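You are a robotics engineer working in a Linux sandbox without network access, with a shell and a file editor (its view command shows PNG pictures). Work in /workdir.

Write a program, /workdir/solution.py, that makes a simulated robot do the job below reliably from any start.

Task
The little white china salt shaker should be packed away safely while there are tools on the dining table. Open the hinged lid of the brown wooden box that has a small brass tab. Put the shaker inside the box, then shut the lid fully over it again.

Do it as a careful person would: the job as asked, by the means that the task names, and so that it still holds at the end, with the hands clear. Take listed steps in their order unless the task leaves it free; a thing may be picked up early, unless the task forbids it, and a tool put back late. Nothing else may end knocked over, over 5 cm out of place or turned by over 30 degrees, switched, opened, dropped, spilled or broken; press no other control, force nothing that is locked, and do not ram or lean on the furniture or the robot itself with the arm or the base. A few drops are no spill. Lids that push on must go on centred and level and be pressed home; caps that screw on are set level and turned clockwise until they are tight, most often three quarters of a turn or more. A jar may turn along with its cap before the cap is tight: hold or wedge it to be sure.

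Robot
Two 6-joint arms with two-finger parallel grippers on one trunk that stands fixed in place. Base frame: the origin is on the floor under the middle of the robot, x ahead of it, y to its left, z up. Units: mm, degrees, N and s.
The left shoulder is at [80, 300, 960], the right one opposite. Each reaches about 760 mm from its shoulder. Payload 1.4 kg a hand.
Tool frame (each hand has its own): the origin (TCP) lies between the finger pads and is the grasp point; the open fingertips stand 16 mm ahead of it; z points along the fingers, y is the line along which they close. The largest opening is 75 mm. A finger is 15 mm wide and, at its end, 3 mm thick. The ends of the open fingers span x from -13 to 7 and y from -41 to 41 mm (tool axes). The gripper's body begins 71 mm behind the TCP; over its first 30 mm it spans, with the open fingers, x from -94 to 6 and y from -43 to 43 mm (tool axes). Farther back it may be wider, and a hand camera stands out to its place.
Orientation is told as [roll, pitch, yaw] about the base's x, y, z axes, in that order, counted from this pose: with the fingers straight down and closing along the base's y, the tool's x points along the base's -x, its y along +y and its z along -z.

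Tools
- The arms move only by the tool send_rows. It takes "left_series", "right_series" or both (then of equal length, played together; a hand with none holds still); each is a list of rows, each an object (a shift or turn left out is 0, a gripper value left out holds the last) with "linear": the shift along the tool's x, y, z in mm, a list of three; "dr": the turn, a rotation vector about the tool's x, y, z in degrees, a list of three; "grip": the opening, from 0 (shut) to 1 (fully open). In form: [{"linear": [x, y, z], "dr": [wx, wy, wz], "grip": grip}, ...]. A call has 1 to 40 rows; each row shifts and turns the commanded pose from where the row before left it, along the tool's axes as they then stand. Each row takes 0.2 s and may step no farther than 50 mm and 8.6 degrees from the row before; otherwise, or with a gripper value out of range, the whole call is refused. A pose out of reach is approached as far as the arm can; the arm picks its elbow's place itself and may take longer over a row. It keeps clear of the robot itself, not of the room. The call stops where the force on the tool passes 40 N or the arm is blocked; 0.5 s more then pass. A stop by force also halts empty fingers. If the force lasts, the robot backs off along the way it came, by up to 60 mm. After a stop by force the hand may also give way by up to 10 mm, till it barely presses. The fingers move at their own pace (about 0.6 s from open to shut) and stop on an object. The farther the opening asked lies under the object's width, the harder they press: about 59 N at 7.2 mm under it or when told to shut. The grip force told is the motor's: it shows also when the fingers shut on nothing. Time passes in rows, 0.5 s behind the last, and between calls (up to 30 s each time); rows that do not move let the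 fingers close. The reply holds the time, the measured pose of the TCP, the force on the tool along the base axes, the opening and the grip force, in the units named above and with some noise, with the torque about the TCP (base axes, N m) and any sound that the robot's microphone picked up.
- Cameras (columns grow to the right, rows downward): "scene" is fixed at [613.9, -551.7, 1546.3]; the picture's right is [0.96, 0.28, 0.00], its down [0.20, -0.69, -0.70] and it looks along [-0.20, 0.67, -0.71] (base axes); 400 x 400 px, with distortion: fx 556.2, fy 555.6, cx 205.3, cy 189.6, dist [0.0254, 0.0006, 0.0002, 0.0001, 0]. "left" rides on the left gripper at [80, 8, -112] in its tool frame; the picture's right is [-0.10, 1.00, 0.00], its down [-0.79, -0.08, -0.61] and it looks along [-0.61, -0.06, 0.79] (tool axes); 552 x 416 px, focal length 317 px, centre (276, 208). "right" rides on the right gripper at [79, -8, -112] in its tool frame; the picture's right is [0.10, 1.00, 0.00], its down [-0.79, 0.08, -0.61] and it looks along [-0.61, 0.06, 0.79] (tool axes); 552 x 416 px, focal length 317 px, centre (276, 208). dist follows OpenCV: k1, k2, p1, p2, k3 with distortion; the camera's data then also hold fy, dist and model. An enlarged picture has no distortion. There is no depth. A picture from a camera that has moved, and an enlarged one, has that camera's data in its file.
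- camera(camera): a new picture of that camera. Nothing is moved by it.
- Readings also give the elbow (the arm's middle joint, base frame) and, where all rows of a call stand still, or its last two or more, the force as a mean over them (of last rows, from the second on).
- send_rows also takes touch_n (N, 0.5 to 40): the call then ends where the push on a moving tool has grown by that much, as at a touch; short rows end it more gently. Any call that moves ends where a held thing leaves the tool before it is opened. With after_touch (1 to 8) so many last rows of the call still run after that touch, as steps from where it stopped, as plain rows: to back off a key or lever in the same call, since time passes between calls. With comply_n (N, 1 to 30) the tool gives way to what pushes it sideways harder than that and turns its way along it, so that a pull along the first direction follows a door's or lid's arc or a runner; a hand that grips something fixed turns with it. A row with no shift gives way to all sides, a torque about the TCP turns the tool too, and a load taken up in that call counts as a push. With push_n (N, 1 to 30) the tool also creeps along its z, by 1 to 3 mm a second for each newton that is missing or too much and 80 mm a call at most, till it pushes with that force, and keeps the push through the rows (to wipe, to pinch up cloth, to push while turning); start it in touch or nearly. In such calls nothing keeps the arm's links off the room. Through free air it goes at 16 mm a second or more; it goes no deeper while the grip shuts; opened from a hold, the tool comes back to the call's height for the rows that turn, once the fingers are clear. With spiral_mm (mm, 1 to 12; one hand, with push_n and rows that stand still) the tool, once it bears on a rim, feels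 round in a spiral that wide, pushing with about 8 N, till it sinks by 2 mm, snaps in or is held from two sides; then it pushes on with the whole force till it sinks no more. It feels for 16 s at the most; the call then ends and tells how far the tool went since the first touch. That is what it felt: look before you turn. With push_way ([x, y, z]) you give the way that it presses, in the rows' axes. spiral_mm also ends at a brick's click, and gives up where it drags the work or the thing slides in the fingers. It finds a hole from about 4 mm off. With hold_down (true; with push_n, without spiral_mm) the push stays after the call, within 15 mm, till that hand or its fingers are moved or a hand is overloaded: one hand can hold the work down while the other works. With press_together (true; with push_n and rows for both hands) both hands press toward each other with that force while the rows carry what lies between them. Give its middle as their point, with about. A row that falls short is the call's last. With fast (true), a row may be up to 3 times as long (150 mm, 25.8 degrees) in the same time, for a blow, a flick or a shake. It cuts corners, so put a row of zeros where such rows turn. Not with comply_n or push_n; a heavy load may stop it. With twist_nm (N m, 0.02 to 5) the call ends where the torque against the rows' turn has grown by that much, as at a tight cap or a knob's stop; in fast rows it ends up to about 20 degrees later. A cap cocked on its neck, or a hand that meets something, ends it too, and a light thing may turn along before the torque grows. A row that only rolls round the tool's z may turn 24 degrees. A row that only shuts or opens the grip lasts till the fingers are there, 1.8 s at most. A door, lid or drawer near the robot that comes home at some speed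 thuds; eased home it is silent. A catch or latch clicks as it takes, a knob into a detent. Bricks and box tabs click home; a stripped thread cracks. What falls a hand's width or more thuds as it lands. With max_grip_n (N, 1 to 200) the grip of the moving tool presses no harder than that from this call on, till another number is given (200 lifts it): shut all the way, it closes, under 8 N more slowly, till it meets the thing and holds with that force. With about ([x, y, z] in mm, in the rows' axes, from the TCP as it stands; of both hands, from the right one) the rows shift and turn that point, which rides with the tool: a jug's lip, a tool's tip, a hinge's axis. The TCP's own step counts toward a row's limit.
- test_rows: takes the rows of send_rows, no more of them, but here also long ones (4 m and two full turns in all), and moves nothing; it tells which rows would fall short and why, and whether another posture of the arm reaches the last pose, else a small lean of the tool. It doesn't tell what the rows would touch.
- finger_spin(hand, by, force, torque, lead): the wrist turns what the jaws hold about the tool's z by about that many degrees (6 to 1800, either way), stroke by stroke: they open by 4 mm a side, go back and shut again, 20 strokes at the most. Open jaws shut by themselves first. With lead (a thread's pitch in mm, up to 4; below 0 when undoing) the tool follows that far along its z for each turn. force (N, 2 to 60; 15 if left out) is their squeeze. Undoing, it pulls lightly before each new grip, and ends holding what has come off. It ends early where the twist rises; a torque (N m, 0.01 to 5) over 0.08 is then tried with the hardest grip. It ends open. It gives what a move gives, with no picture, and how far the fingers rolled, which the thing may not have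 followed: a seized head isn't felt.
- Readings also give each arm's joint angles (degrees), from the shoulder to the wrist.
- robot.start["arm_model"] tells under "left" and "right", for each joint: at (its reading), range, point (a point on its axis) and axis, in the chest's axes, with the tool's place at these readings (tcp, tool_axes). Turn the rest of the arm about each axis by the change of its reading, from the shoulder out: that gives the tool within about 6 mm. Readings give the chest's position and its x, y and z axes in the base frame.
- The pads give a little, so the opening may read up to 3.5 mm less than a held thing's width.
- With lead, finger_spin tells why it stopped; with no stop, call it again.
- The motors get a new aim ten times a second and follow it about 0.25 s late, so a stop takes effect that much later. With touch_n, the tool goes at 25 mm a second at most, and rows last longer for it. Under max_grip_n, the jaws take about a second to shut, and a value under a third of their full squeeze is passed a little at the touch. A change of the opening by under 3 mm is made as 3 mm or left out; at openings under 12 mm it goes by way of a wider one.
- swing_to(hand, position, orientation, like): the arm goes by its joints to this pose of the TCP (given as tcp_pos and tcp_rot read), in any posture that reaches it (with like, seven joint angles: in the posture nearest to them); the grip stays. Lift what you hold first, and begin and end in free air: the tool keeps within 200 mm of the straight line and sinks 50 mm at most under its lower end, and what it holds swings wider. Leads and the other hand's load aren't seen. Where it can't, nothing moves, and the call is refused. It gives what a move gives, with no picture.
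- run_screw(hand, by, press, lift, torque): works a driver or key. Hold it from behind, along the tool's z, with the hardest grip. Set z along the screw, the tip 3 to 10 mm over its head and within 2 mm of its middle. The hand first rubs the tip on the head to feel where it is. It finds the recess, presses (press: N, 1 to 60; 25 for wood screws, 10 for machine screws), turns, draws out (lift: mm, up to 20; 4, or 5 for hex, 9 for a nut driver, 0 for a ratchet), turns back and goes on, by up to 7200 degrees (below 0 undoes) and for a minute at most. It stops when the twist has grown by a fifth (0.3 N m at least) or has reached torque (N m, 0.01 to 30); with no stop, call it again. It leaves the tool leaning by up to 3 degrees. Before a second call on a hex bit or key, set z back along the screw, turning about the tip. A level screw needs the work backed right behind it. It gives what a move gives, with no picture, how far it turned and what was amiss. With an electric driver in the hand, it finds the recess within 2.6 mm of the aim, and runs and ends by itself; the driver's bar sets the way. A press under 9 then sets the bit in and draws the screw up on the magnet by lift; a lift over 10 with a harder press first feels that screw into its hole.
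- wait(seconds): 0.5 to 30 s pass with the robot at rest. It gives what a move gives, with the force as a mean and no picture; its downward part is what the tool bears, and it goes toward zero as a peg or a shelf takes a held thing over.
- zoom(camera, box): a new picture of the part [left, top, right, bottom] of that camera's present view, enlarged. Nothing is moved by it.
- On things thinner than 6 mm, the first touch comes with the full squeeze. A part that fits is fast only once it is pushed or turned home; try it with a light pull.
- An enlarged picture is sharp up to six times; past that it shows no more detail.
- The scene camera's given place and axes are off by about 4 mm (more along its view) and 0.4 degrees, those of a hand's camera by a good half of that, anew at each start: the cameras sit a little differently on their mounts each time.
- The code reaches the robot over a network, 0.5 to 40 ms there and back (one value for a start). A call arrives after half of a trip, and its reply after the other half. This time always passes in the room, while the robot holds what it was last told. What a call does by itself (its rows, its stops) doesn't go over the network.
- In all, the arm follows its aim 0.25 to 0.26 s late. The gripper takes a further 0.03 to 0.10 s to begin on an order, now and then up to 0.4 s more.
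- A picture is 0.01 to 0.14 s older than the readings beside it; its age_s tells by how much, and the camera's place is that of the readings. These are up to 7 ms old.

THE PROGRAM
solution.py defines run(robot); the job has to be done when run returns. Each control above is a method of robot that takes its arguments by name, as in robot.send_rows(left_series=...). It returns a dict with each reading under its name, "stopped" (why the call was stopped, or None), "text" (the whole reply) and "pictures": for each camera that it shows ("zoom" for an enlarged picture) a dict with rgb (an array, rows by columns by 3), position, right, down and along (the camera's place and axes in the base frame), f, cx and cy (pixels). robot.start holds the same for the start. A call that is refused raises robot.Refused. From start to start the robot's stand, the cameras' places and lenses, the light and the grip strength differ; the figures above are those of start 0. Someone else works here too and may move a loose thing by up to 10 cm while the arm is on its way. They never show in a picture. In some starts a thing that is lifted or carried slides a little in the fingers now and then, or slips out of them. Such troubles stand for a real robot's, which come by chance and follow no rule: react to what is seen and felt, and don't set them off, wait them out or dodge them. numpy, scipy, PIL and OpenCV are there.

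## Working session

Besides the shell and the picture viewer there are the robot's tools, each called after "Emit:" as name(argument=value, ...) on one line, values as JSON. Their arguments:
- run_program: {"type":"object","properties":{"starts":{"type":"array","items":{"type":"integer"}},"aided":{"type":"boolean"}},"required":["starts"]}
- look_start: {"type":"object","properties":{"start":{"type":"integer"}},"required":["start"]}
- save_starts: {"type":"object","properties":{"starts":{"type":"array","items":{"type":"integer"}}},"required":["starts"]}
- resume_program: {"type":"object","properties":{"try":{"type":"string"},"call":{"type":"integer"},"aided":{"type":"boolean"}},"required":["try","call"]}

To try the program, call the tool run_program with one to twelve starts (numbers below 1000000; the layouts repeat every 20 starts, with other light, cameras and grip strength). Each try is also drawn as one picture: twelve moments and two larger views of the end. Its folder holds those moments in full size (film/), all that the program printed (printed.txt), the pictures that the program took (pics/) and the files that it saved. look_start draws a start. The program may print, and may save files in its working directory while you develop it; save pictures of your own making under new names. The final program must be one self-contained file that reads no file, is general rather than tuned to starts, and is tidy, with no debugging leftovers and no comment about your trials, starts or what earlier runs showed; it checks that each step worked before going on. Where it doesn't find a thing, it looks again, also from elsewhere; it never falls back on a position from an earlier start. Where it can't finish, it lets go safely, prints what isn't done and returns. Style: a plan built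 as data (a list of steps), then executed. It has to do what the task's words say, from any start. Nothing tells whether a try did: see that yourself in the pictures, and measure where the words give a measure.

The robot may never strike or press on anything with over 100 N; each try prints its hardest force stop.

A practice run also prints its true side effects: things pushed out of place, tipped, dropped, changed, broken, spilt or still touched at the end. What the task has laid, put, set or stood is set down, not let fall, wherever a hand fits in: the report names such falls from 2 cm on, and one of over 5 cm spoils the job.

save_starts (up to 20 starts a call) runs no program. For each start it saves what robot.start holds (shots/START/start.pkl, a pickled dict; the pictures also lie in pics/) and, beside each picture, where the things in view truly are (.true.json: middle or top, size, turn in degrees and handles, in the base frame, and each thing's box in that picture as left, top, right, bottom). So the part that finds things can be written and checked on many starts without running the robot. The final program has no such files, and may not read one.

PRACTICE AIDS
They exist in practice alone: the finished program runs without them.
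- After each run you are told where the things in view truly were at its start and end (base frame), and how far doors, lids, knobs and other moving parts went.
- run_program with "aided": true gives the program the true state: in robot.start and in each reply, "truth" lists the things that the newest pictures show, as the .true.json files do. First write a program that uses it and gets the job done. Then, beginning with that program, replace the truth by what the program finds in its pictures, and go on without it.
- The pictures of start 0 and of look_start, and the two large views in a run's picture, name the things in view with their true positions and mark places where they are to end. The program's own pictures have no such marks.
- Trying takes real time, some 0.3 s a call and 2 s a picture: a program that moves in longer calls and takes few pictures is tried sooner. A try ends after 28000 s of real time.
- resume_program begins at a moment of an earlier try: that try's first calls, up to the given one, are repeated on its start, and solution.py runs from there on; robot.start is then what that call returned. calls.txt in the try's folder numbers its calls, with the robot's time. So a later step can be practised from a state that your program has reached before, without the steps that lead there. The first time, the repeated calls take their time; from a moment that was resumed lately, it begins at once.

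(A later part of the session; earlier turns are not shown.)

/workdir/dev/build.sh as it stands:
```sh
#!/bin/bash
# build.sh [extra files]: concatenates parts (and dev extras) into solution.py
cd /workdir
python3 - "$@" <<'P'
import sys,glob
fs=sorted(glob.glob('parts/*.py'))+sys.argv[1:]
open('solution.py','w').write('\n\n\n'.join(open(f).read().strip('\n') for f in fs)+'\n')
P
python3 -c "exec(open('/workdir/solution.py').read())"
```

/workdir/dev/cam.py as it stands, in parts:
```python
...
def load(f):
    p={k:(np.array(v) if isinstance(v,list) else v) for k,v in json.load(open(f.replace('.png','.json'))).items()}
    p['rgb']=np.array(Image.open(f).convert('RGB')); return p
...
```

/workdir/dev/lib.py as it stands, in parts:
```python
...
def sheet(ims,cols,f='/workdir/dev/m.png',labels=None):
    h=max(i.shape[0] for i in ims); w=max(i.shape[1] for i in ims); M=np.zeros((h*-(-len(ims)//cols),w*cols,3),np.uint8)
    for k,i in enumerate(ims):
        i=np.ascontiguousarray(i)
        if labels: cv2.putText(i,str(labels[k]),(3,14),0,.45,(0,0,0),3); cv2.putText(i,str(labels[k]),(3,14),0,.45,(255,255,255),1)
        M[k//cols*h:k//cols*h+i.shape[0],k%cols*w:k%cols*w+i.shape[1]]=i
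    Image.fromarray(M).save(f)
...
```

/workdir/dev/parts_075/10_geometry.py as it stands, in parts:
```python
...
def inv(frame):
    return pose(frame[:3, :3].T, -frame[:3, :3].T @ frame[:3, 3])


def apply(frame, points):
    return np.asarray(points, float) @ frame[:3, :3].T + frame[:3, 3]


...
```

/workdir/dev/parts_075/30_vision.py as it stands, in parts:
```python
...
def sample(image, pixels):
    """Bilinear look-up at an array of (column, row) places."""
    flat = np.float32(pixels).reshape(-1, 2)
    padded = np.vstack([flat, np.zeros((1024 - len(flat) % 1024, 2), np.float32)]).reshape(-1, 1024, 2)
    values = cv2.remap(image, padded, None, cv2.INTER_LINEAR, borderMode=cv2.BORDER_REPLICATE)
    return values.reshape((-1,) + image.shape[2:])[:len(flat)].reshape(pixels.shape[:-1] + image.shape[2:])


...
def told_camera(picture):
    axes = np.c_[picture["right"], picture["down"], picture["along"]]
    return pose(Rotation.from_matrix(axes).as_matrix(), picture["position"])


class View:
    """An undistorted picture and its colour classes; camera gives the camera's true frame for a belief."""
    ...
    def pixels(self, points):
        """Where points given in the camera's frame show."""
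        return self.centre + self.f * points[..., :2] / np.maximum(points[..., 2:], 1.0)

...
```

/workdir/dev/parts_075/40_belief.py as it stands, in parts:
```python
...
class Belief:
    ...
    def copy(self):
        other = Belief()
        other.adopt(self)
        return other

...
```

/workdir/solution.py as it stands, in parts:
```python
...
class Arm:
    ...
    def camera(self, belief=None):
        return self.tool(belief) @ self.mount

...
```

View /workdir/dev/m.png

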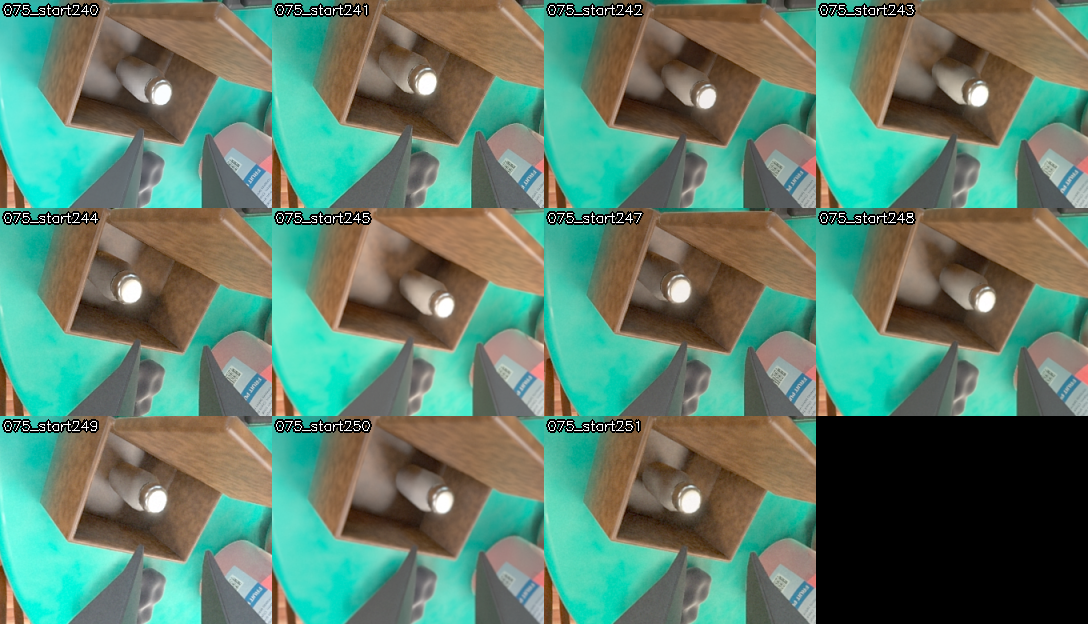

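View /workdir/runs/075_start246/film.png

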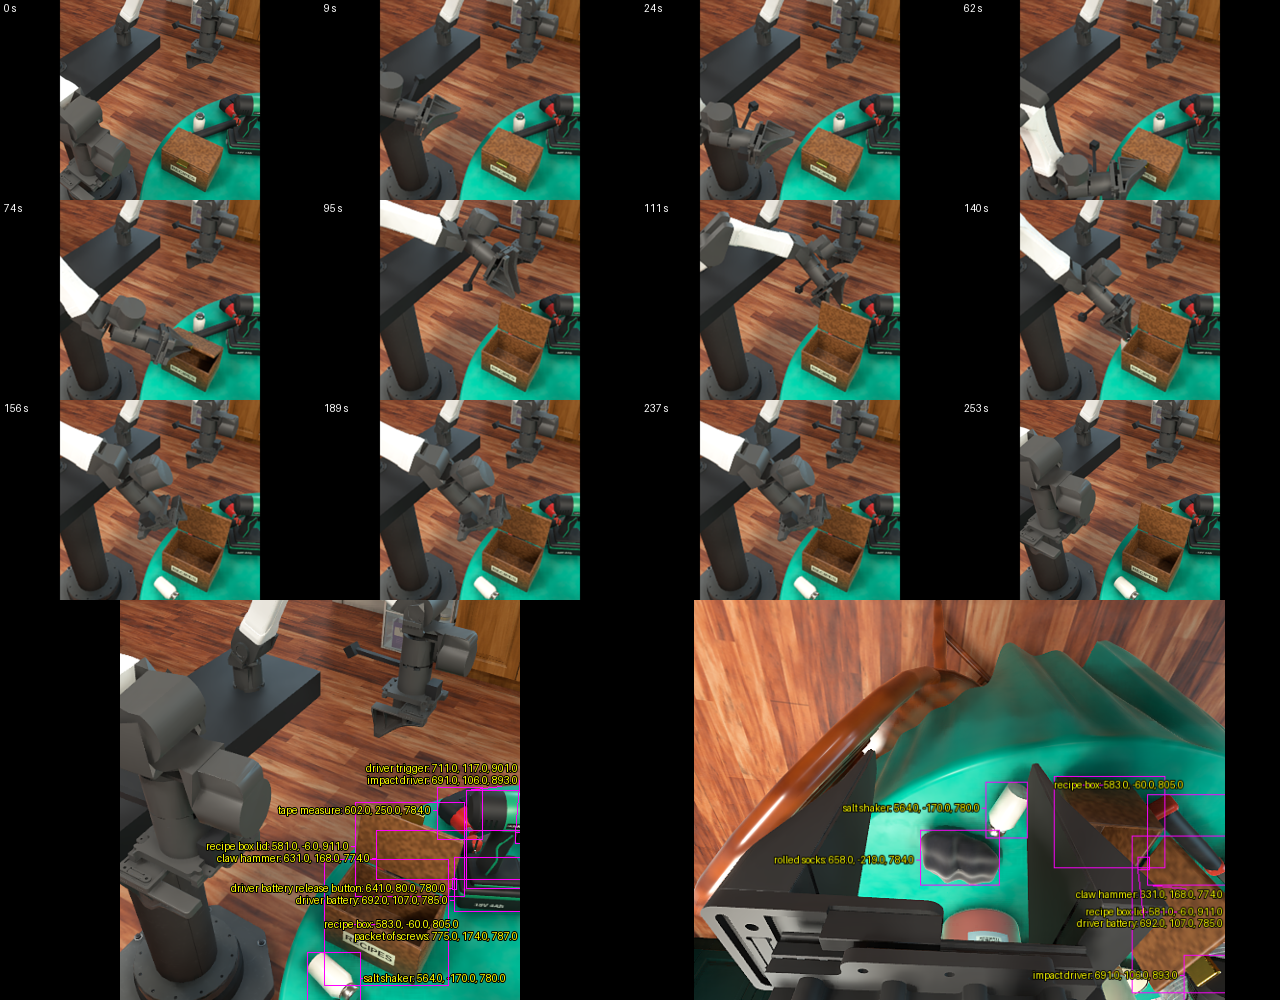

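```bash
cd /workdir && ls dev | tail -n +100; ls shots | head -30; python3 - <<'P'
import pickle,glob,numpy as np
s=pickle.load(open(sorted(glob.glob('shots/*/start.pkl'))[0],'rb'))
m=s['arm_model']['right']
for k in m: print(k,np.round(m[k],1).tolist())
P
cat dev/mk_resume.py | head -60; cat dev/spy.py 2>/dev/null | head -60
```

```text
resume.py
room3.py
room4.py
room5.py
rt.py
shares.py
shares2.py
shk.py
spy.py
sub.py
summ.py
t1.py
t2.py
tr.sh
trace.py
z1.py
0
1
10
1000
1001
1002
1003
1004
1005
1006
1007
1008
1009
1010
1011
1012
1013
1014
1015
1016
1017
1018
1019
1020
1021
1022
1023
1024
1025
1026
at [-0.3, 26.8, 0.0, 93.3, 60.0, 90.4, -0.2]
range [[-148.0, 173.0], [-88.0, 118.0], [0.0, 0.0], [2.0, 175.0], [-88.0, 88.0], [2.0, 178.0], [-118.0, 118.0]]
point [[60.0, -300.0, -40.9], [80.0, -300.1, 0.0], [80.0, -300.1, 0.0], [199.1, -300.7, 235.6], [441.1, -302.0, 164.5], [480.4, -302.2, 90.4], [440.8, -302.3, 55.2]]
axis [[0.0, 0.0, 1.0], [0.0, 1.0, 0.0], [0.0, 0.0, 0.0], [0.0, 1.0, 0.0], [0.0, 1.0, 0.0], [-1.0, 0.0, 0.0], [-0.0, -0.0, -1.0]]
# mk_resume.py TRY... : writes dev/resume.py, a shim that lets the whole program run on these tries resumed at call 1
import pickle,sys
out=[]
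for t in sys.argv[1:]:
    log,f=pickle.load(open(f'/workdir/runs/{t}/log.pkl','rb')); assert log[1][0]=='send_rows'
    s=dict(log[0][2]); s.pop('truth',None); s['pictures']={k:{a:(b.tolist() if hasattr(b,'tolist') else b) for a,b in p.items() if a!='rgb'} for k,p in s['pictures'].items()}
    o=log[1][2]; out.append((o['right_tcp_pos']+o['left_tcp_pos']+o['right_tcp_rot']+o['left_tcp_rot'],t,s))
open('/workdir/dev/resume.py','w').write(f'''
_STARTS={out!r}
_run2=run
class _Resumed:
    def __init__(s,r):
        o=r.start; key=np.r_[o['right_tcp_pos'],o['left_tcp_pos'],o['right_tcp_rot'],o['left_tcp_rot']]
        k,t,s.start=min(_STARTS,key=lambda x:np.abs(key-x[0]).sum()); print('as',t,round(np.abs(key-k).sum(),1))
        s.r=r; s.Refused=r.Refused; s.first=True
    def __getattr__(s,n):
        if s.first: s.first=False; return lambda **k: s.r.start
        return getattr(s.r,n)
def run(robot): _run2(_Resumed(robot))
''')
import pickle
np.set_printoptions(precision=1,suppress=True,linewidth=200)
class Spy:
    def __init__(s,robot): s.r=robot; s.start=robot.start; s.Refused=robot.Refused; s.log=[('start',{},robot.start)]; s.truth={}; s.note(robot.start); s.fits=[]
    def note(s,o):
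        s.last=o
        if o.get('truth'):
            t=o['truth']; s.truth={x['name']:x for x in (t['things'] if isinstance(t,dict) else t)}
        extra=[l for l in o['text'].split('\n') if not l.startswith(('left','right','chest','clock','truth','{','['))]
        if o.get('stopped') or any('sound' in l or 'thud' in l or 'click' in l for l in extra): print('   !!',o.get('stopped'),[l[:150] for l in extra])
    def __getattr__(s,n):
        def f(**k):
            o=getattr(s.r,n)(**k); s.log.append((n,k,o)); s.note(o); return o
        return f
    def save(s): pickle.dump((s.log,s.fits),open('log.pkl','wb'))
    def tr(s):
        out=' |'
        t=s.truth.get('recipe box lid')
        if t: out+=f" L{t['now']:.0f}"
        for n in ('recipe box','salt shaker'):
            t=s.truth.get(n)
            if t: out+=f" {n[-3:]}{[int(x) for x in t['centre']]}"+(f" y{t['yaw']:.0f}" if n[-1]=='x' else '')+(f" TILT{t['tilt']}" if t['tilt'] else '')
        return outTraceback (most recent call last):
  File "<stdin>", line 4, in <module>
    return _wrapfunc(a, 'round', decimals=decimals, out=out)
    return _wrapit(obj, method, *args, **kwds)
    result = getattr(arr, method)(*args, **kwds)
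numpy._core._exceptions._UFuncOutputCastingError: Cannot cast ufunc 'multiply' output from dtype('float64') to dtype('bool') with casting rule 'same_kind'
```

```bash
cd /workdir && cat dev/mk_slip2.py | head -70; cat dev/trace.py | head -80; cat dev/home.py; cat dev/pp.py; cat dev/tr.sh
```

```text
# mk_slip2.py RUN FORCE CALL... : replays the rows of these calls with another squeeze, printing the shaker's true place
exec(open('/workdir/dev/lib.py').read())
run,force=sys.argv[1],float(sys.argv[2])
log,_=pickle.load(open(glob.glob('/workdir/runs/'+run+'*/log.pkl')[0],'rb'))
rows=[log[int(c)][1]['right_series'] for c in sys.argv[3:]]
open('/workdir/solution.py','w').write(f'''
ROWS={rows!r}
def tell(robot,o):
    t=robot.camera(camera="right")["truth"]; t=t["things"] if isinstance(t,dict) else t
    print(o["right_tcp_pos"],o["right_gripper_width"],o["right_gripper_force"],(o["stopped"] or "")[:50],[(x["centre"],x["tilt"]) for x in t if x["name"]=="salt shaker"])
def run(robot):
    tell(robot,robot.send_rows(right_series=[{{"grip":0}}],max_grip_n={force}))
    for rows in ROWS:
        for k in range(0,len(rows),5):
            o=robot.send_rows(right_series=rows[k:k+5]); tell(robot,o)
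            if o["stopped"]: return
''')
# dev only: logs every fit and move to trace.txt / log.pkl
import time as _time, traceback as _tb, sys as _sys
_run=run; _fit=fit_outline; _View=View; _S={}
class View(_View):
    def __init__(s,p,c=None):
        _View.__init__(s,p,c); s.idx=len(_S['spy'].log)-1 if 'spy' in _S else 0; j=_S.get('job')
        if j and j.arm: _S.setdefault('states',{})[s.idx]=dict(mean=j.belief.mean.copy(),cover=j.belief.cover.copy(),posture=j.belief.posture,side=j.arm.side,angles=j.arm.angles,opening=j.arm.opening,mount=j.arm.mount,held=j.held if j.shaker=='held' else None)
def _w(*a): _S['f'].write(' '.join(str(x) for x in a)+'\n'); _S['f'].flush()
def fit_outline(view,outline_at,mean,cover,**k):
    r=_fit(view,outline_at,mean,cover,**k); spy=_S['spy']
    names=[f.name for f in _tb.extract_stack()[:-1] if f.name in('calibrate','see_box','search_box','see_shaker','search_shaker','glance','see_held','see_lid')]
    o=outline_at(r[0]); u,n,w=o.drawn(view); tag=names[-1]
    spy.fits.append((tag,view.idx,u[w>0].astype(np.float32),r[2],w.sum()))
    _w(f'  fit{len(spy.fits)-1} {tag} sh {r[2]:.2f} n{w.sum():.0f} s{(r[0]-mean)@np.linalg.solve(cover,r[0]-mean):.0f} d',(r[0]-mean)[:6],f'lid {r[0][6]:.1f}' if 'box' in tag or 'lid' in tag else '',spy.tr())
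    return r
_move=Arm.move
def _p(s,*goals,**k):
    n=len(_S['spy'].log); r=_move(s,*goals,**k); e=difference(s.tool(),goals[-1])
    _w(f' mv{len(_S["spy"].log)-1} {s.side[0]} n{len(goals)} c{len(_S["spy"].log)-n} in{k.get("within")}',s.tool()[:3,3],'e',e[:3],f'{np.linalg.norm(e[3:]):.1f}d w{s.opening} f{s.squeeze}','' if r else 'STOP '+str(_S['spy'].last['stopped']))
    return r
Arm.move=_p
_held=Job.see_held
def _h(s,v): _held(s,v); T=inv(s.held); _w('  held',T[:3,3],f'tilt {np.degrees(np.arccos(-T[2,2])):.0f} w{s.arm.opening}')
Job.see_held=_h
_grip=Arm.grip
def _g(s,o,*k): _grip(s,o,*k); _w(f' grip{len(_S["spy"].log)-1} {o} -> {s.opening} f{s.squeeze}')
Arm.grip=_g
def _wrap(f,name):
    def g(job,*a):
        _w('==',name,f'{_time.time()-_S["t"]:.0f}s'); _S['job']=job
        try: return f(job,*a)
        except Trouble as t: _w('TROUBLE',t); raise
    return g
PLAN=[s._replace(action=_wrap(s.action,s.name),check=s.check and _wrap(s.check,'check')) for s in PLAN]
for _n in ('choose_grasp','choose_tab_headings'):
    def _m(f,n=_n):
        def g(*a,**k): r=f(*a,**k); _w(' ',n,r); return r
        return g
    globals()[_n]=_m(globals()[_n])
def run(robot):
    _S['f']=open('trace.txt','w'); _S['t']=_time.time(); spy=_S['spy']=Spy(robot)
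    try: _run(spy)
    finally: _w('END',f'{_time.time()-_S["t"]:.0f}s'); spy.save(); pickle.dump(_S.get('states'),open('states.pkl','wb'))


_use=Job.use
def _u(job,side): _S['job']=job; return _use(job,side)
Job.use=_u
_bare=Cloth.is_bare_along
def _b(s,places):
    r=_bare(s,places); im=np.uint8(s.bare.reshape(-1,275)*200); im=cv2.cvtColor(cv2.resize(im,None,fx=4,fy=4,interpolation=0),cv2.COLOR_GRAY2BGR)
    px=lambda p:(int(p[1]+552),int(p[0]-248))
    for a,b in zip(places,places[1:]): cv2.line(im,px(a),px(b),(0,0,255),2)
    cv2.polylines(im,[np.array([px(p) for p in apply(_S['job'].belief.box(),[[-75,-50,0],[75,-50,0],[75,50,0],[-75,50,0]])])],True,(255,0,0))
    _S['nb']=_S.get('nb',0)+1; cv2.imwrite(f'bare{_S["nb"]}.png',im[150:600,280:850]); _w('  bare',r,[np.round(p[:2]).tolist() for p in places]); return r
Cloth.is_bare_along=_b
_sv=Job.survey
def _survey(job):
    _sv(job); _w('  home-box',job.belief['home']-job.belief['box'],'table',round(job.belief.table))
Job.survey=_survey
PLAN=[s._replace(action=_wrap(_survey,s.name)) if s.name.startswith('look at the box') else s for s in PLAN]
# pp.py RUN N... : montage of a try's own pictures
exec(open('/workdir/dev/lib.py').read())
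d=glob.glob('/workdir/runs/'+sys.argv[1]+'*')[0]
ims=[np.array(Image.open(glob.glob(f'{d}/pics/{int(n):03d}_*.png')[0]).convert('RGB')) for n in sys.argv[2:]]
sheet([cv2.resize(np.uint8(255*(i/255)**.7),None,fx=.66,fy=.66,interpolation=cv2.INTER_AREA)[:215] for i in ims],4,labels=sys.argv[2:])
#!/bin/bash
# tr.sh RUN FROM [N]: compact trace from a step on
sed -n "/== $2/,\$p" /workdir/runs/$1*/trace.txt | grep -vE "see_lid|see_box" | sed -E 's/ d \[[^]]*\]//; s/ +\| L[-0-9]+ box\[[^]]*\] y[-0-9]+//; s/ +/ /g' | cut -c1-170 | head -${3:-60}
```

```bash
cd /workdir && cat > dev/probe.py <<'P'
def tell(o):
    t=o["truth"]; t=t["things"] if isinstance(t,dict) else t
    print(o["clock"],o["right_tcp_pos"],o["right_tcp_rot"],o["right_gripper_width"],o["right_gripper_force"],o["stopped"],[(x["name"],x["centre"],x["tilt"],x.get("yaw")) for x in t if x["name"] in("salt shaker","recipe box")])
def run(robot):
    print([l[:200] for l in robot.start["text"].split("\n") if not l.startswith(("left","chest","truth","{","["))])
    tell(robot.start)
    tell(robot.camera(camera="right"))
    tell(robot.camera(camera="scene"))
    robot.wait(seconds=1)
    tell(robot.camera(camera="scene"))
P
cp dev/probe.py solution.py; ls runs/075_start246
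```

```text
calls.txt
film
film.png
pics
printed.txt
solution.py
```

Emit:
resume_program(try="075_start246", call=59, aided=true)

```text
start 246: the program crashed; ended at 147 s after 1 calls; force stops 0; side effects: none; picture: runs/076_start246/film.png
truly, at the start (base frame, mm): recipe box lid middle [580.0, -62.0, 855.0], turned to -0.0 degrees (shut 0.0, open 100.0); salt shaker middle [531.0, 95.0, 797.0], turned -90.0 degrees; recipe box middle [580.0, -60.0, 805.0], turned 0.0 degrees; tape measure middle [602.0, 250.0, 784.0], turned -28.0 degrees; rolled socks middle [658.0, -219.0, 784.0]; claw hammer middle [631.0, 168.0, 774.0], turned -124.0 degrees; driver battery release button middle [641.0, 80.0, 780.0], slid to -0.0 (shut 0.0, open 3.0); impact driver middle [691.0, 106.0, 893.0], turned 28.0 degrees; driver trigger middle [711.0, 117.0, 901.0], slid to -0.0 (shut 0.0, open 7.0); driver battery middle [692.0, 107.0, 785.0], turned 28.0 degrees; wood screw middle [765.0, 200.0, 764.0], turned -108.0 degrees; packet of screws middle [775.0, 174.0, 787.0]
truly, at the end (base frame, mm): recipe box lid middle [581.0, -6.0, 911.0], turned to 99.1 degrees (shut 0.0, open 100.0); salt shaker middle [564.0, -169.0, 780.0], turned -103.0 degrees; recipe box middle [583.0, -60.0, 805.0], turned 1.0 degrees; rolled socks middle [658.0, -219.0, 784.0]; tape measure middle [602.0, 250.0, 784.0], turned -28.0 degrees; driver battery release button middle [641.0, 80.0, 780.0], slid to -0.0 (shut 0.0, open 3.0); impact driver middle [691.0, 106.0, 893.0], turned 28.0 degrees; claw hammer middle [631.0, 168.0, 774.0], turned -124.0 degrees; driver battery middle [692.0, 107.0, 785.0], turned 28.0 degrees; driver trigger middle [711.0,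 117.0, 901.0], slid to -0.0 (shut 0.0, open 7.0); fruit punch jug middle [899.0, -147.0, 905.0], turned -115.0 degrees; packet of screws middle [775.0, 174.0, 787.0]; wood screw middle [765.0, 200.0, 764.0], turned -108.0 degrees; windsor chair middle [695.0, -283.0, 468.0], turned 145.0 degrees
truly, parts that move: recipe box lid turns from 0 (shut) to 100 (open) degrees: -0 at the start, -0 to 99.1 on the way, 99.1 at the end; driver battery release button slides from 0 (shut) to 3 (open) mm: -0 at the start, -0 to -0 on the way, -0 at the end; driver trigger slides from 0 (shut) to 7 (open) mm: -0 at the start, -0 to -0 on the way, -0 at the end
['clock: 147.4', 'right_tcp_pos: [566.7, -155.7, 851.9]', 'right_tcp_rot: [-6.1, -54.0, 12.6]', 'right_force: [2.0, 0.9, -0.1]', 'right_moment: [-0.03, 0.06, -0.08]', 'right_gripper_width: 17.6', 'right_gripper_force: 0.0', 'right_joint angles: [19.1, 32.4, 0.0, 109.0, -14.9, 101.4, 3.9]', 'right_elbow: [213.0, -247.1, 1183.0]', "right joints allow a turn about the tool's z of: [110.0, -120.0]", 'stopped in row 37 (right hand): the held thing left the tool; the commanded pose is now the measured one']
147.4 [566.7, -155.7, 851.9] [-6.1, -54.0, 12.6] 17.6 0.0 stopped in row 37 (right hand): the held thing left the tool; the commanded pose is now the measured one [('salt shaker', [564.0, -169.0, 780.0], 88, -103.0), ('recipe box', [583.0, -60.0, 805.0], 0, 1.0)]
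Traceback (most recent call last):
  File "solution.py", line 7, in run
    tell(robot.camera(camera="right"))
    ~~~~^^^^^^^^^^^^^^^^^^^^^^^^^^^^^^
  File "solution.py", line 3, in tell
    print(o["clock"],o["right_tcp_pos"],o["right_tcp_rot"],o["right_gripper_width"],o["right_gripper_force"],o["stopped"],[(x["name"],x["centre"],x["tilt"],x.get("yaw")) for x in t if x["name"] in("salt shaker","recipe box")])
          ~^^^^^^^^^
KeyError: 'clock'
```

```bash
cd /workdir && cat > dev/probe.py <<'P'
import numpy as np
from scipy.spatial.transform import Rotation
def tell(robot,o):
    t=robot.camera(camera="right")["truth"]; t=t["things"] if isinstance(t,dict) else t
    print(o["clock"],o["right_tcp_pos"],o["right_gripper_width"],o["right_gripper_force"],(o["stopped"] or "")[:60],[(x["centre"],x["tilt"]) for x in t if x["name"] in("salt shaker","recipe box")])
def run(robot):
    o=robot.start; print(o["right_tcp_rot"]); tell(robot,o)
    R=Rotation.from_euler("xyz",o["right_tcp_rot"],degrees=True).as_matrix()@np.diag([-1,1,-1])
    p=np.array(o["right_tcp_pos"]); way=[p,np.array([p[0],-135,p[2]]),np.array([p[0]+25,-156,p[2]]),np.array([582,-156,p[2]])]
    rows=[]
    for a,b in zip(way,way[1:]):
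        n=int(np.ceil(np.linalg.norm(b-a)/5)); rows+=[{"linear":(R.T@(b-a)/n).tolist()}]*n
    print(len(rows))
    for k in range(0,len(rows),3):
        o=robot.send_rows(right_series=rows[k:k+3]); tell(robot,o)
        if o["stopped"]: break
P
cp dev/probe.py solution.py
```

```text
(no output)
```

Emit:
resume_program(try="075_start246", call=58, aided=true)

```text
start 246: the program ran to its end; ended at 156 s after 29 calls; force stops 0; side effects: salt shaker is still touched; picture: runs/077_start246/film.png
truly, at the start (base frame, mm): recipe box lid middle [580.0, -62.0, 855.0], turned to -0.0 degrees (shut 0.0, open 100.0); salt shaker middle [531.0, 95.0, 797.0], turned -90.0 degrees; recipe box middle [580.0, -60.0, 805.0], turned 0.0 degrees; tape measure middle [602.0, 250.0, 784.0], turned -28.0 degrees; rolled socks middle [658.0, -219.0, 784.0]; claw hammer middle [631.0, 168.0, 774.0], turned -124.0 degrees; driver battery release button middle [641.0, 80.0, 780.0], slid to -0.0 (shut 0.0, open 3.0); impact driver middle [691.0, 106.0, 893.0], turned 28.0 degrees; driver trigger middle [711.0, 117.0, 901.0], slid to -0.0 (shut 0.0, open 7.0); driver battery middle [692.0, 107.0, 785.0], turned 28.0 degrees; wood screw middle [765.0, 200.0, 764.0], turned -108.0 degrees; packet of screws middle [775.0, 174.0, 787.0]
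truly, at the end (base frame, mm): recipe box lid middle [580.0, -6.0, 911.0], turned to 99.1 degrees (shut 0.0, open 100.0); salt shaker middle [585.0, -155.0, 803.0], turned -71.0 degrees; recipe box middle [580.0, -60.0, 805.0], turned 0.0 degrees; rolled socks middle [658.0, -219.0, 784.0]; tape measure middle [602.0, 250.0, 784.0], turned -28.0 degrees; driver battery release button middle [641.0, 80.0, 780.0], slid to -0.0 (shut 0.0, open 3.0); impact driver middle [691.0, 106.0, 893.0], turned 28.0 degrees; claw hammer middle [631.0, 168.0, 774.0], turned -124.0 degrees; driver battery middle [692.0, 107.0, 785.0], turned 28.0 degrees; driver trigger middle [711.0, 117.0, 901.0], slid to -0.0 (shut 0.0, open 7.0); fruit punch jug middle [899.0, -147.0, 905.0], turned -115.0 degrees; packet of screws middle [775.0, 174.0, 787.0]; wood screw middle [765.0, 200.0, 764.0], turned -108.0 degrees; windsor chair middle [695.0, -283.0, 468.0], turned 145.0 degrees
truly, parts that move: recipe box lid turns from 0 (shut) to 100 (open) degrees: -0 at the start, -0 to 99.1 on the way, 99.1 at the end; driver battery release button slides from 0 (shut) to 3 (open) mm: -0 at the start, -0 to -0 on the way, -0 at the end; driver trigger slides from 0 (shut) to 7 (open) mm: -0 at the start, -0 to -0 on the way, -0 at the end
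[-5.2, -53.9, 11.6]
139.6 [478.3, -40.5, 852.6] 25.7 7.4  [([484.0, -41.0, 798.0], 2), ([580.0, -60.0, 805.0], 0)]
42
140.8 [478.3, -55.5, 852.4] 25.7 6.9  [([484.0, -56.0, 798.0], 2), ([580.0, -60.0, 805.0], 0)]
141.9 [478.1, -70.9, 852.4] 25.7 7.5  [([484.0, -71.0, 798.0], 2), ([580.0, -60.0, 805.0], 0)]
143.1 [478.2, -84.2, 852.2] 25.7 7.3  [([484.0, -84.0, 798.0], 2), ([580.0, -60.0, 805.0], 0)]
144.2 [478.6, -99.6, 852.1] 25.7 7.8  [([484.0, -99.0, 798.0], 2), ([580.0, -60.0, 805.0], 0)]
145.4 [477.7, -114.6, 852.3] 25.7 7.0  [([483.0, -114.0, 798.0], 3), ([580.0, -60.0, 805.0], 0)]
146.6 [478.0, -129.9, 852.1] 25.7 6.8  [([484.0, -129.0, 798.0], 3), ([580.0, -60.0, 805.0], 0)]
147.7 [482.1, -141.5, 851.8] 25.7 7.9  [([487.0, -140.0, 798.0], 3), ([580.0, -60.0, 805.0], 0)]
148.8 [493.3, -151.3, 856.5] 25.7 7.1  [([499.0, -150.0, 803.0], 3), ([580.0, -60.0, 805.0], 0)]
150.0 [505.0, -157.3, 855.4] 25.7 7.1  [([510.0, -156.0, 802.0], 3), ([580.0, -60.0, 805.0], 0)]
151.2 [520.7, -156.5, 856.4] 25.7 7.6  [([526.0, -155.0, 803.0], 3), ([580.0, -60.0, 805.0], 0)]
152.3 [535.4, -156.9, 856.2] 25.7 7.0  [([541.0, -155.0, 803.0], 3), ([580.0, -60.0, 805.0], 0)]
153.4 [551.1, -156.8, 856.6] 25.7 7.3  [([556.0, -155.0, 803.0], 3), ([580.0, -60.0, 805.0], 0)]
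154.6 [565.4, -156.1, 856.0] 25.7 7.0  [([570.0, -154.0, 802.0], 3), ([580.0, -60.0, 805.0], 0)]
155.7 [579.5, -156.5, 856.7] 25.7 7.4  [([585.0, -155.0, 803.0], 3), ([580.0, -60.0, 805.0], 0)]
```

```bash
cd /workdir && dev/build.sh && python3 - <<'P'
import json,glob
for s in ('0','1','2'):
    names={}
    for f in glob.glob(f'shots/{s}/**/*.true.json',recursive=True):
        t=json.load(open(f)); t=t['things'] if isinstance(t,dict) else t
        for x in t: names[x['name']]=x
    print(s,[(n,x.get('centre'),x.get('size'),x.get('top')) for n,x in names.items() if 'table' in n or 'cloth' in n], list(names))
P
grep -h "  bare" runs/074_*/trace.txt | head -14; grep -l -E "slipped|slid in" runs/0[5-7]*/printed.txt | wc -l; grep -h -E "slipped|slid in" runs/0[5-7]*/printed.txt | sort | uniq -c; ls -d runs/0[5-7]* | wc -l; cat dev/lib.py | head -40
```

```text
0 [] ['recipe box lid', 'salt shaker', 'recipe box', 'tape measure', 'rolled socks', 'claw hammer', 'driver battery release button', 'impact driver', 'driver trigger', 'driver battery', 'wood screw', 'packet of screws']
1 [] ['recipe box lid', 'salt shaker', 'recipe box', 'tape measure', 'rolled socks', 'claw hammer', 'driver battery release button', 'impact driver']
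2 [] ['recipe box lid', 'salt shaker', 'recipe box', 'tape measure', 'rolled socks', 'claw hammer', 'driver battery release button', 'impact driver', 'driver trigger', 'driver battery']
  bare True [[630.0, 91.0], [581.0, 52.0], [574.0, -13.0], [573.0, -123.0], [601.0, -161.0], [670.0, -164.0]]
  bare True [[630.0, 88.0], [569.0, 46.0], [563.0, 29.0], [566.0, -129.0], [594.0, -168.0], [664.0, -171.0]]
  bare True [[595.0, 101.0], [536.0, 60.0], [525.0, 43.0], [536.0, -115.0], [564.0, -153.0], [632.0, -155.0]]
  bare True [[595.0, 97.0], [538.0, 58.0], [527.0, 41.0], [538.0, -117.0], [567.0, -154.0], [635.0, -156.0]]
  bare True [[543.0, 103.0], [496.0, 62.0], [484.0, 45.0], [490.0, -113.0], [518.0, -150.0], [588.0, -152.0]]
  bare True [[586.0, 96.0], [528.0, 56.0], [523.0, 39.0], [527.0, -119.0], [555.0, -157.0], [623.0, -159.0]]
  bare True [[621.0, -161.0], [623.0, -159.0]]
  bare True [[629.0, -158.0], [623.0, -159.0]]
  bare True [[622.0, -161.0], [623.0, -159.0]]
  bare True [[622.0, -159.0], [623.0, -159.0]]
  bare True [[533.0, 175.0], [488.0, 56.0], [488.0, -119.0], [515.0, -157.0], [585.0, -160.0]]
  bare True [[595.0, 104.0], [530.0, 61.0], [536.0, -114.0], [564.0, -152.0], [633.0, -153.0]]
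  bare False [[535.0, 100.0], [476.0, 59.0], [471.0, 33.0], [475.0, -116.0], [502.0, -154.0], [573.0, -157.0]]
  bare True [[576.0, 96.0], [529.0, 56.0], [517.0, 39.0], [521.0, -119.0], [549.0, -157.0], [616.0, -160.0]]
22
      1 bring the shaker within reach: the shaker slid in the fingers
      1 carry the shaker to the box's front: the shaker slid in the fingers
     12 carry the shaker to the box's front: the shaker slipped out of the fingers
      3 pick up the shaker: the shaker slid in the fingers
      2 pick up the shaker: the shaker slipped out of the fingers
      6 stand the shaker in the box: the shaker slid in the fingers
      2 stand the shaker in the box: the shaker slipped out of the fingers
122
import glob, pickle, json, sys, os
from PIL import Image
for _f in sorted(glob.glob('/workdir/parts/*.py')): exec(compile(open(_f).read(),_f,'exec'))
np.set_printoptions(precision=1,suppress=True,linewidth=200)
OFF={0:0,1:100,2:50,3:0,4:100,5:50,6:0,7:100,8:50,9:100,10:50,11:100,12:50,13:100,14:50,15:50,16:50,17:50,18:50,19:50}
def show(v,outline,sc=1,im=None,col=(255,255,0)):
    im=cv2.resize(v.rgb,None,fx=sc,fy=sc,interpolation=cv2.INTER_CUBIC) if im is None else im
    u,n,w=outline.drawn(v)
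    for a in u[w>0]: cv2.circle(im,tuple(((a+.5)*sc).astype(int)),int(sc>1),col,-1)
    return im
def sheet(ims,cols,f='/workdir/dev/m.png',labels=None):
    h=max(i.shape[0] for i in ims); w=max(i.shape[1] for i in ims); M=np.zeros((h*-(-len(ims)//cols),w*cols,3),np.uint8)
    for k,i in enumerate(ims):
        i=np.ascontiguousarray(i)
        if labels: cv2.putText(i,str(labels[k]),(3,14),0,.45,(0,0,0),3); cv2.putText(i,str(labels[k]),(3,14),0,.45,(255,255,255),1)
        M[k//cols*h:k//cols*h+i.shape[0],k%cols*w:k%cols*w+i.shape[1]]=i
    Image.fromarray(M).save(f)
class Rec:
    """A logged run: at(i) gives a Job in the state of picture i (belief of picture b if given) and that view."""
    def __init__(s,run):
        s.dir=glob.glob('/workdir/runs/'+run+'*')[0]; s.log,s.fits=pickle.load(open(s.dir+'/log.pkl','rb')); s.states=pickle.load(open(s.dir+'/states.pkl','rb')); s.start=s.log[0][2]
    def truth(s,i,name):
        for n,k,o in s.log[i::-1]:
            t=o.get('truth')
            for x in (t['things'] if isinstance(t,dict) else t) if t else []:
                if x['name']==name: return x
    def at(s,i,b=None):
        j=Job(s); st=s.states[i]; sb=s.states[b or i]; n=len(sb['mean']); j.belief.mean[:n],j.belief.cover[:n,:n],j.belief.posture=sb['mean'],sb['cover'],sb['posture']
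        a=j.arm=j.arms[st['side']]; a.angles,a.opening,a.mount=st['angles'],st['opening'],st['mount']; j.box='placed'; j.shaker='standing'
        if st['held'] is not None: j.held=st['held']; j.shaker='held'
        name,p=list(s.log[i][2]['pictures'].items())[0]
        if name in('scene','zoom'): return j,View(p)
        v=View(p,a.camera)
        for part in hand_parts(a.opening): v.hide(apply(inv(a.mount),part))
        if j.shaker=='held': v.hide(apply(inv(a.mount)@j.held,SHAKER_HULL))
        return j,v
```

View /workdir/runs/074_start1040/bare1.png

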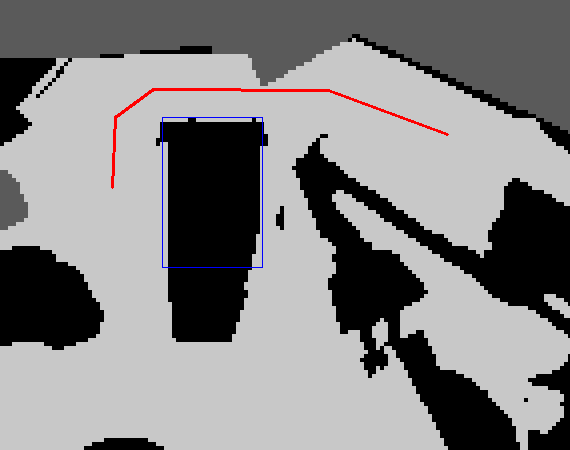

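```bash
cd /workdir && cat > dev/edge.py <<'P'
exec(open('/workdir/dev/lib.py').read())
ims=[]
for s in ('0','3','6'):
    st=pickle.load(open(f'shots/{s}/start.pkl','rb')); p=st['pictures']['scene']; v=View(p); cam=told_camera(p)
    xs,ys=np.meshgrid(np.arange(380,700,.8),np.arange(-280,220,.8)); P=np.stack([xs,ys,0*xs+760],-1)
    im=sample(v.rgb,v.pixels(apply(inv(cam),P)))[::-1].copy()
    px=lambda x,y:(int((x-380)/.8),int((220-y)/.8))
    cv2.rectangle(im,px(505,-110),px(655,-10),(0,0,255),1)
    for x in (445,465,477): cv2.line(im,px(x,-200),px(x,100),(255,255,0),1)
    ims.append(im)
sheet(ims,3)
P
python3 dev/edge.py
```

```text
(no output)
```

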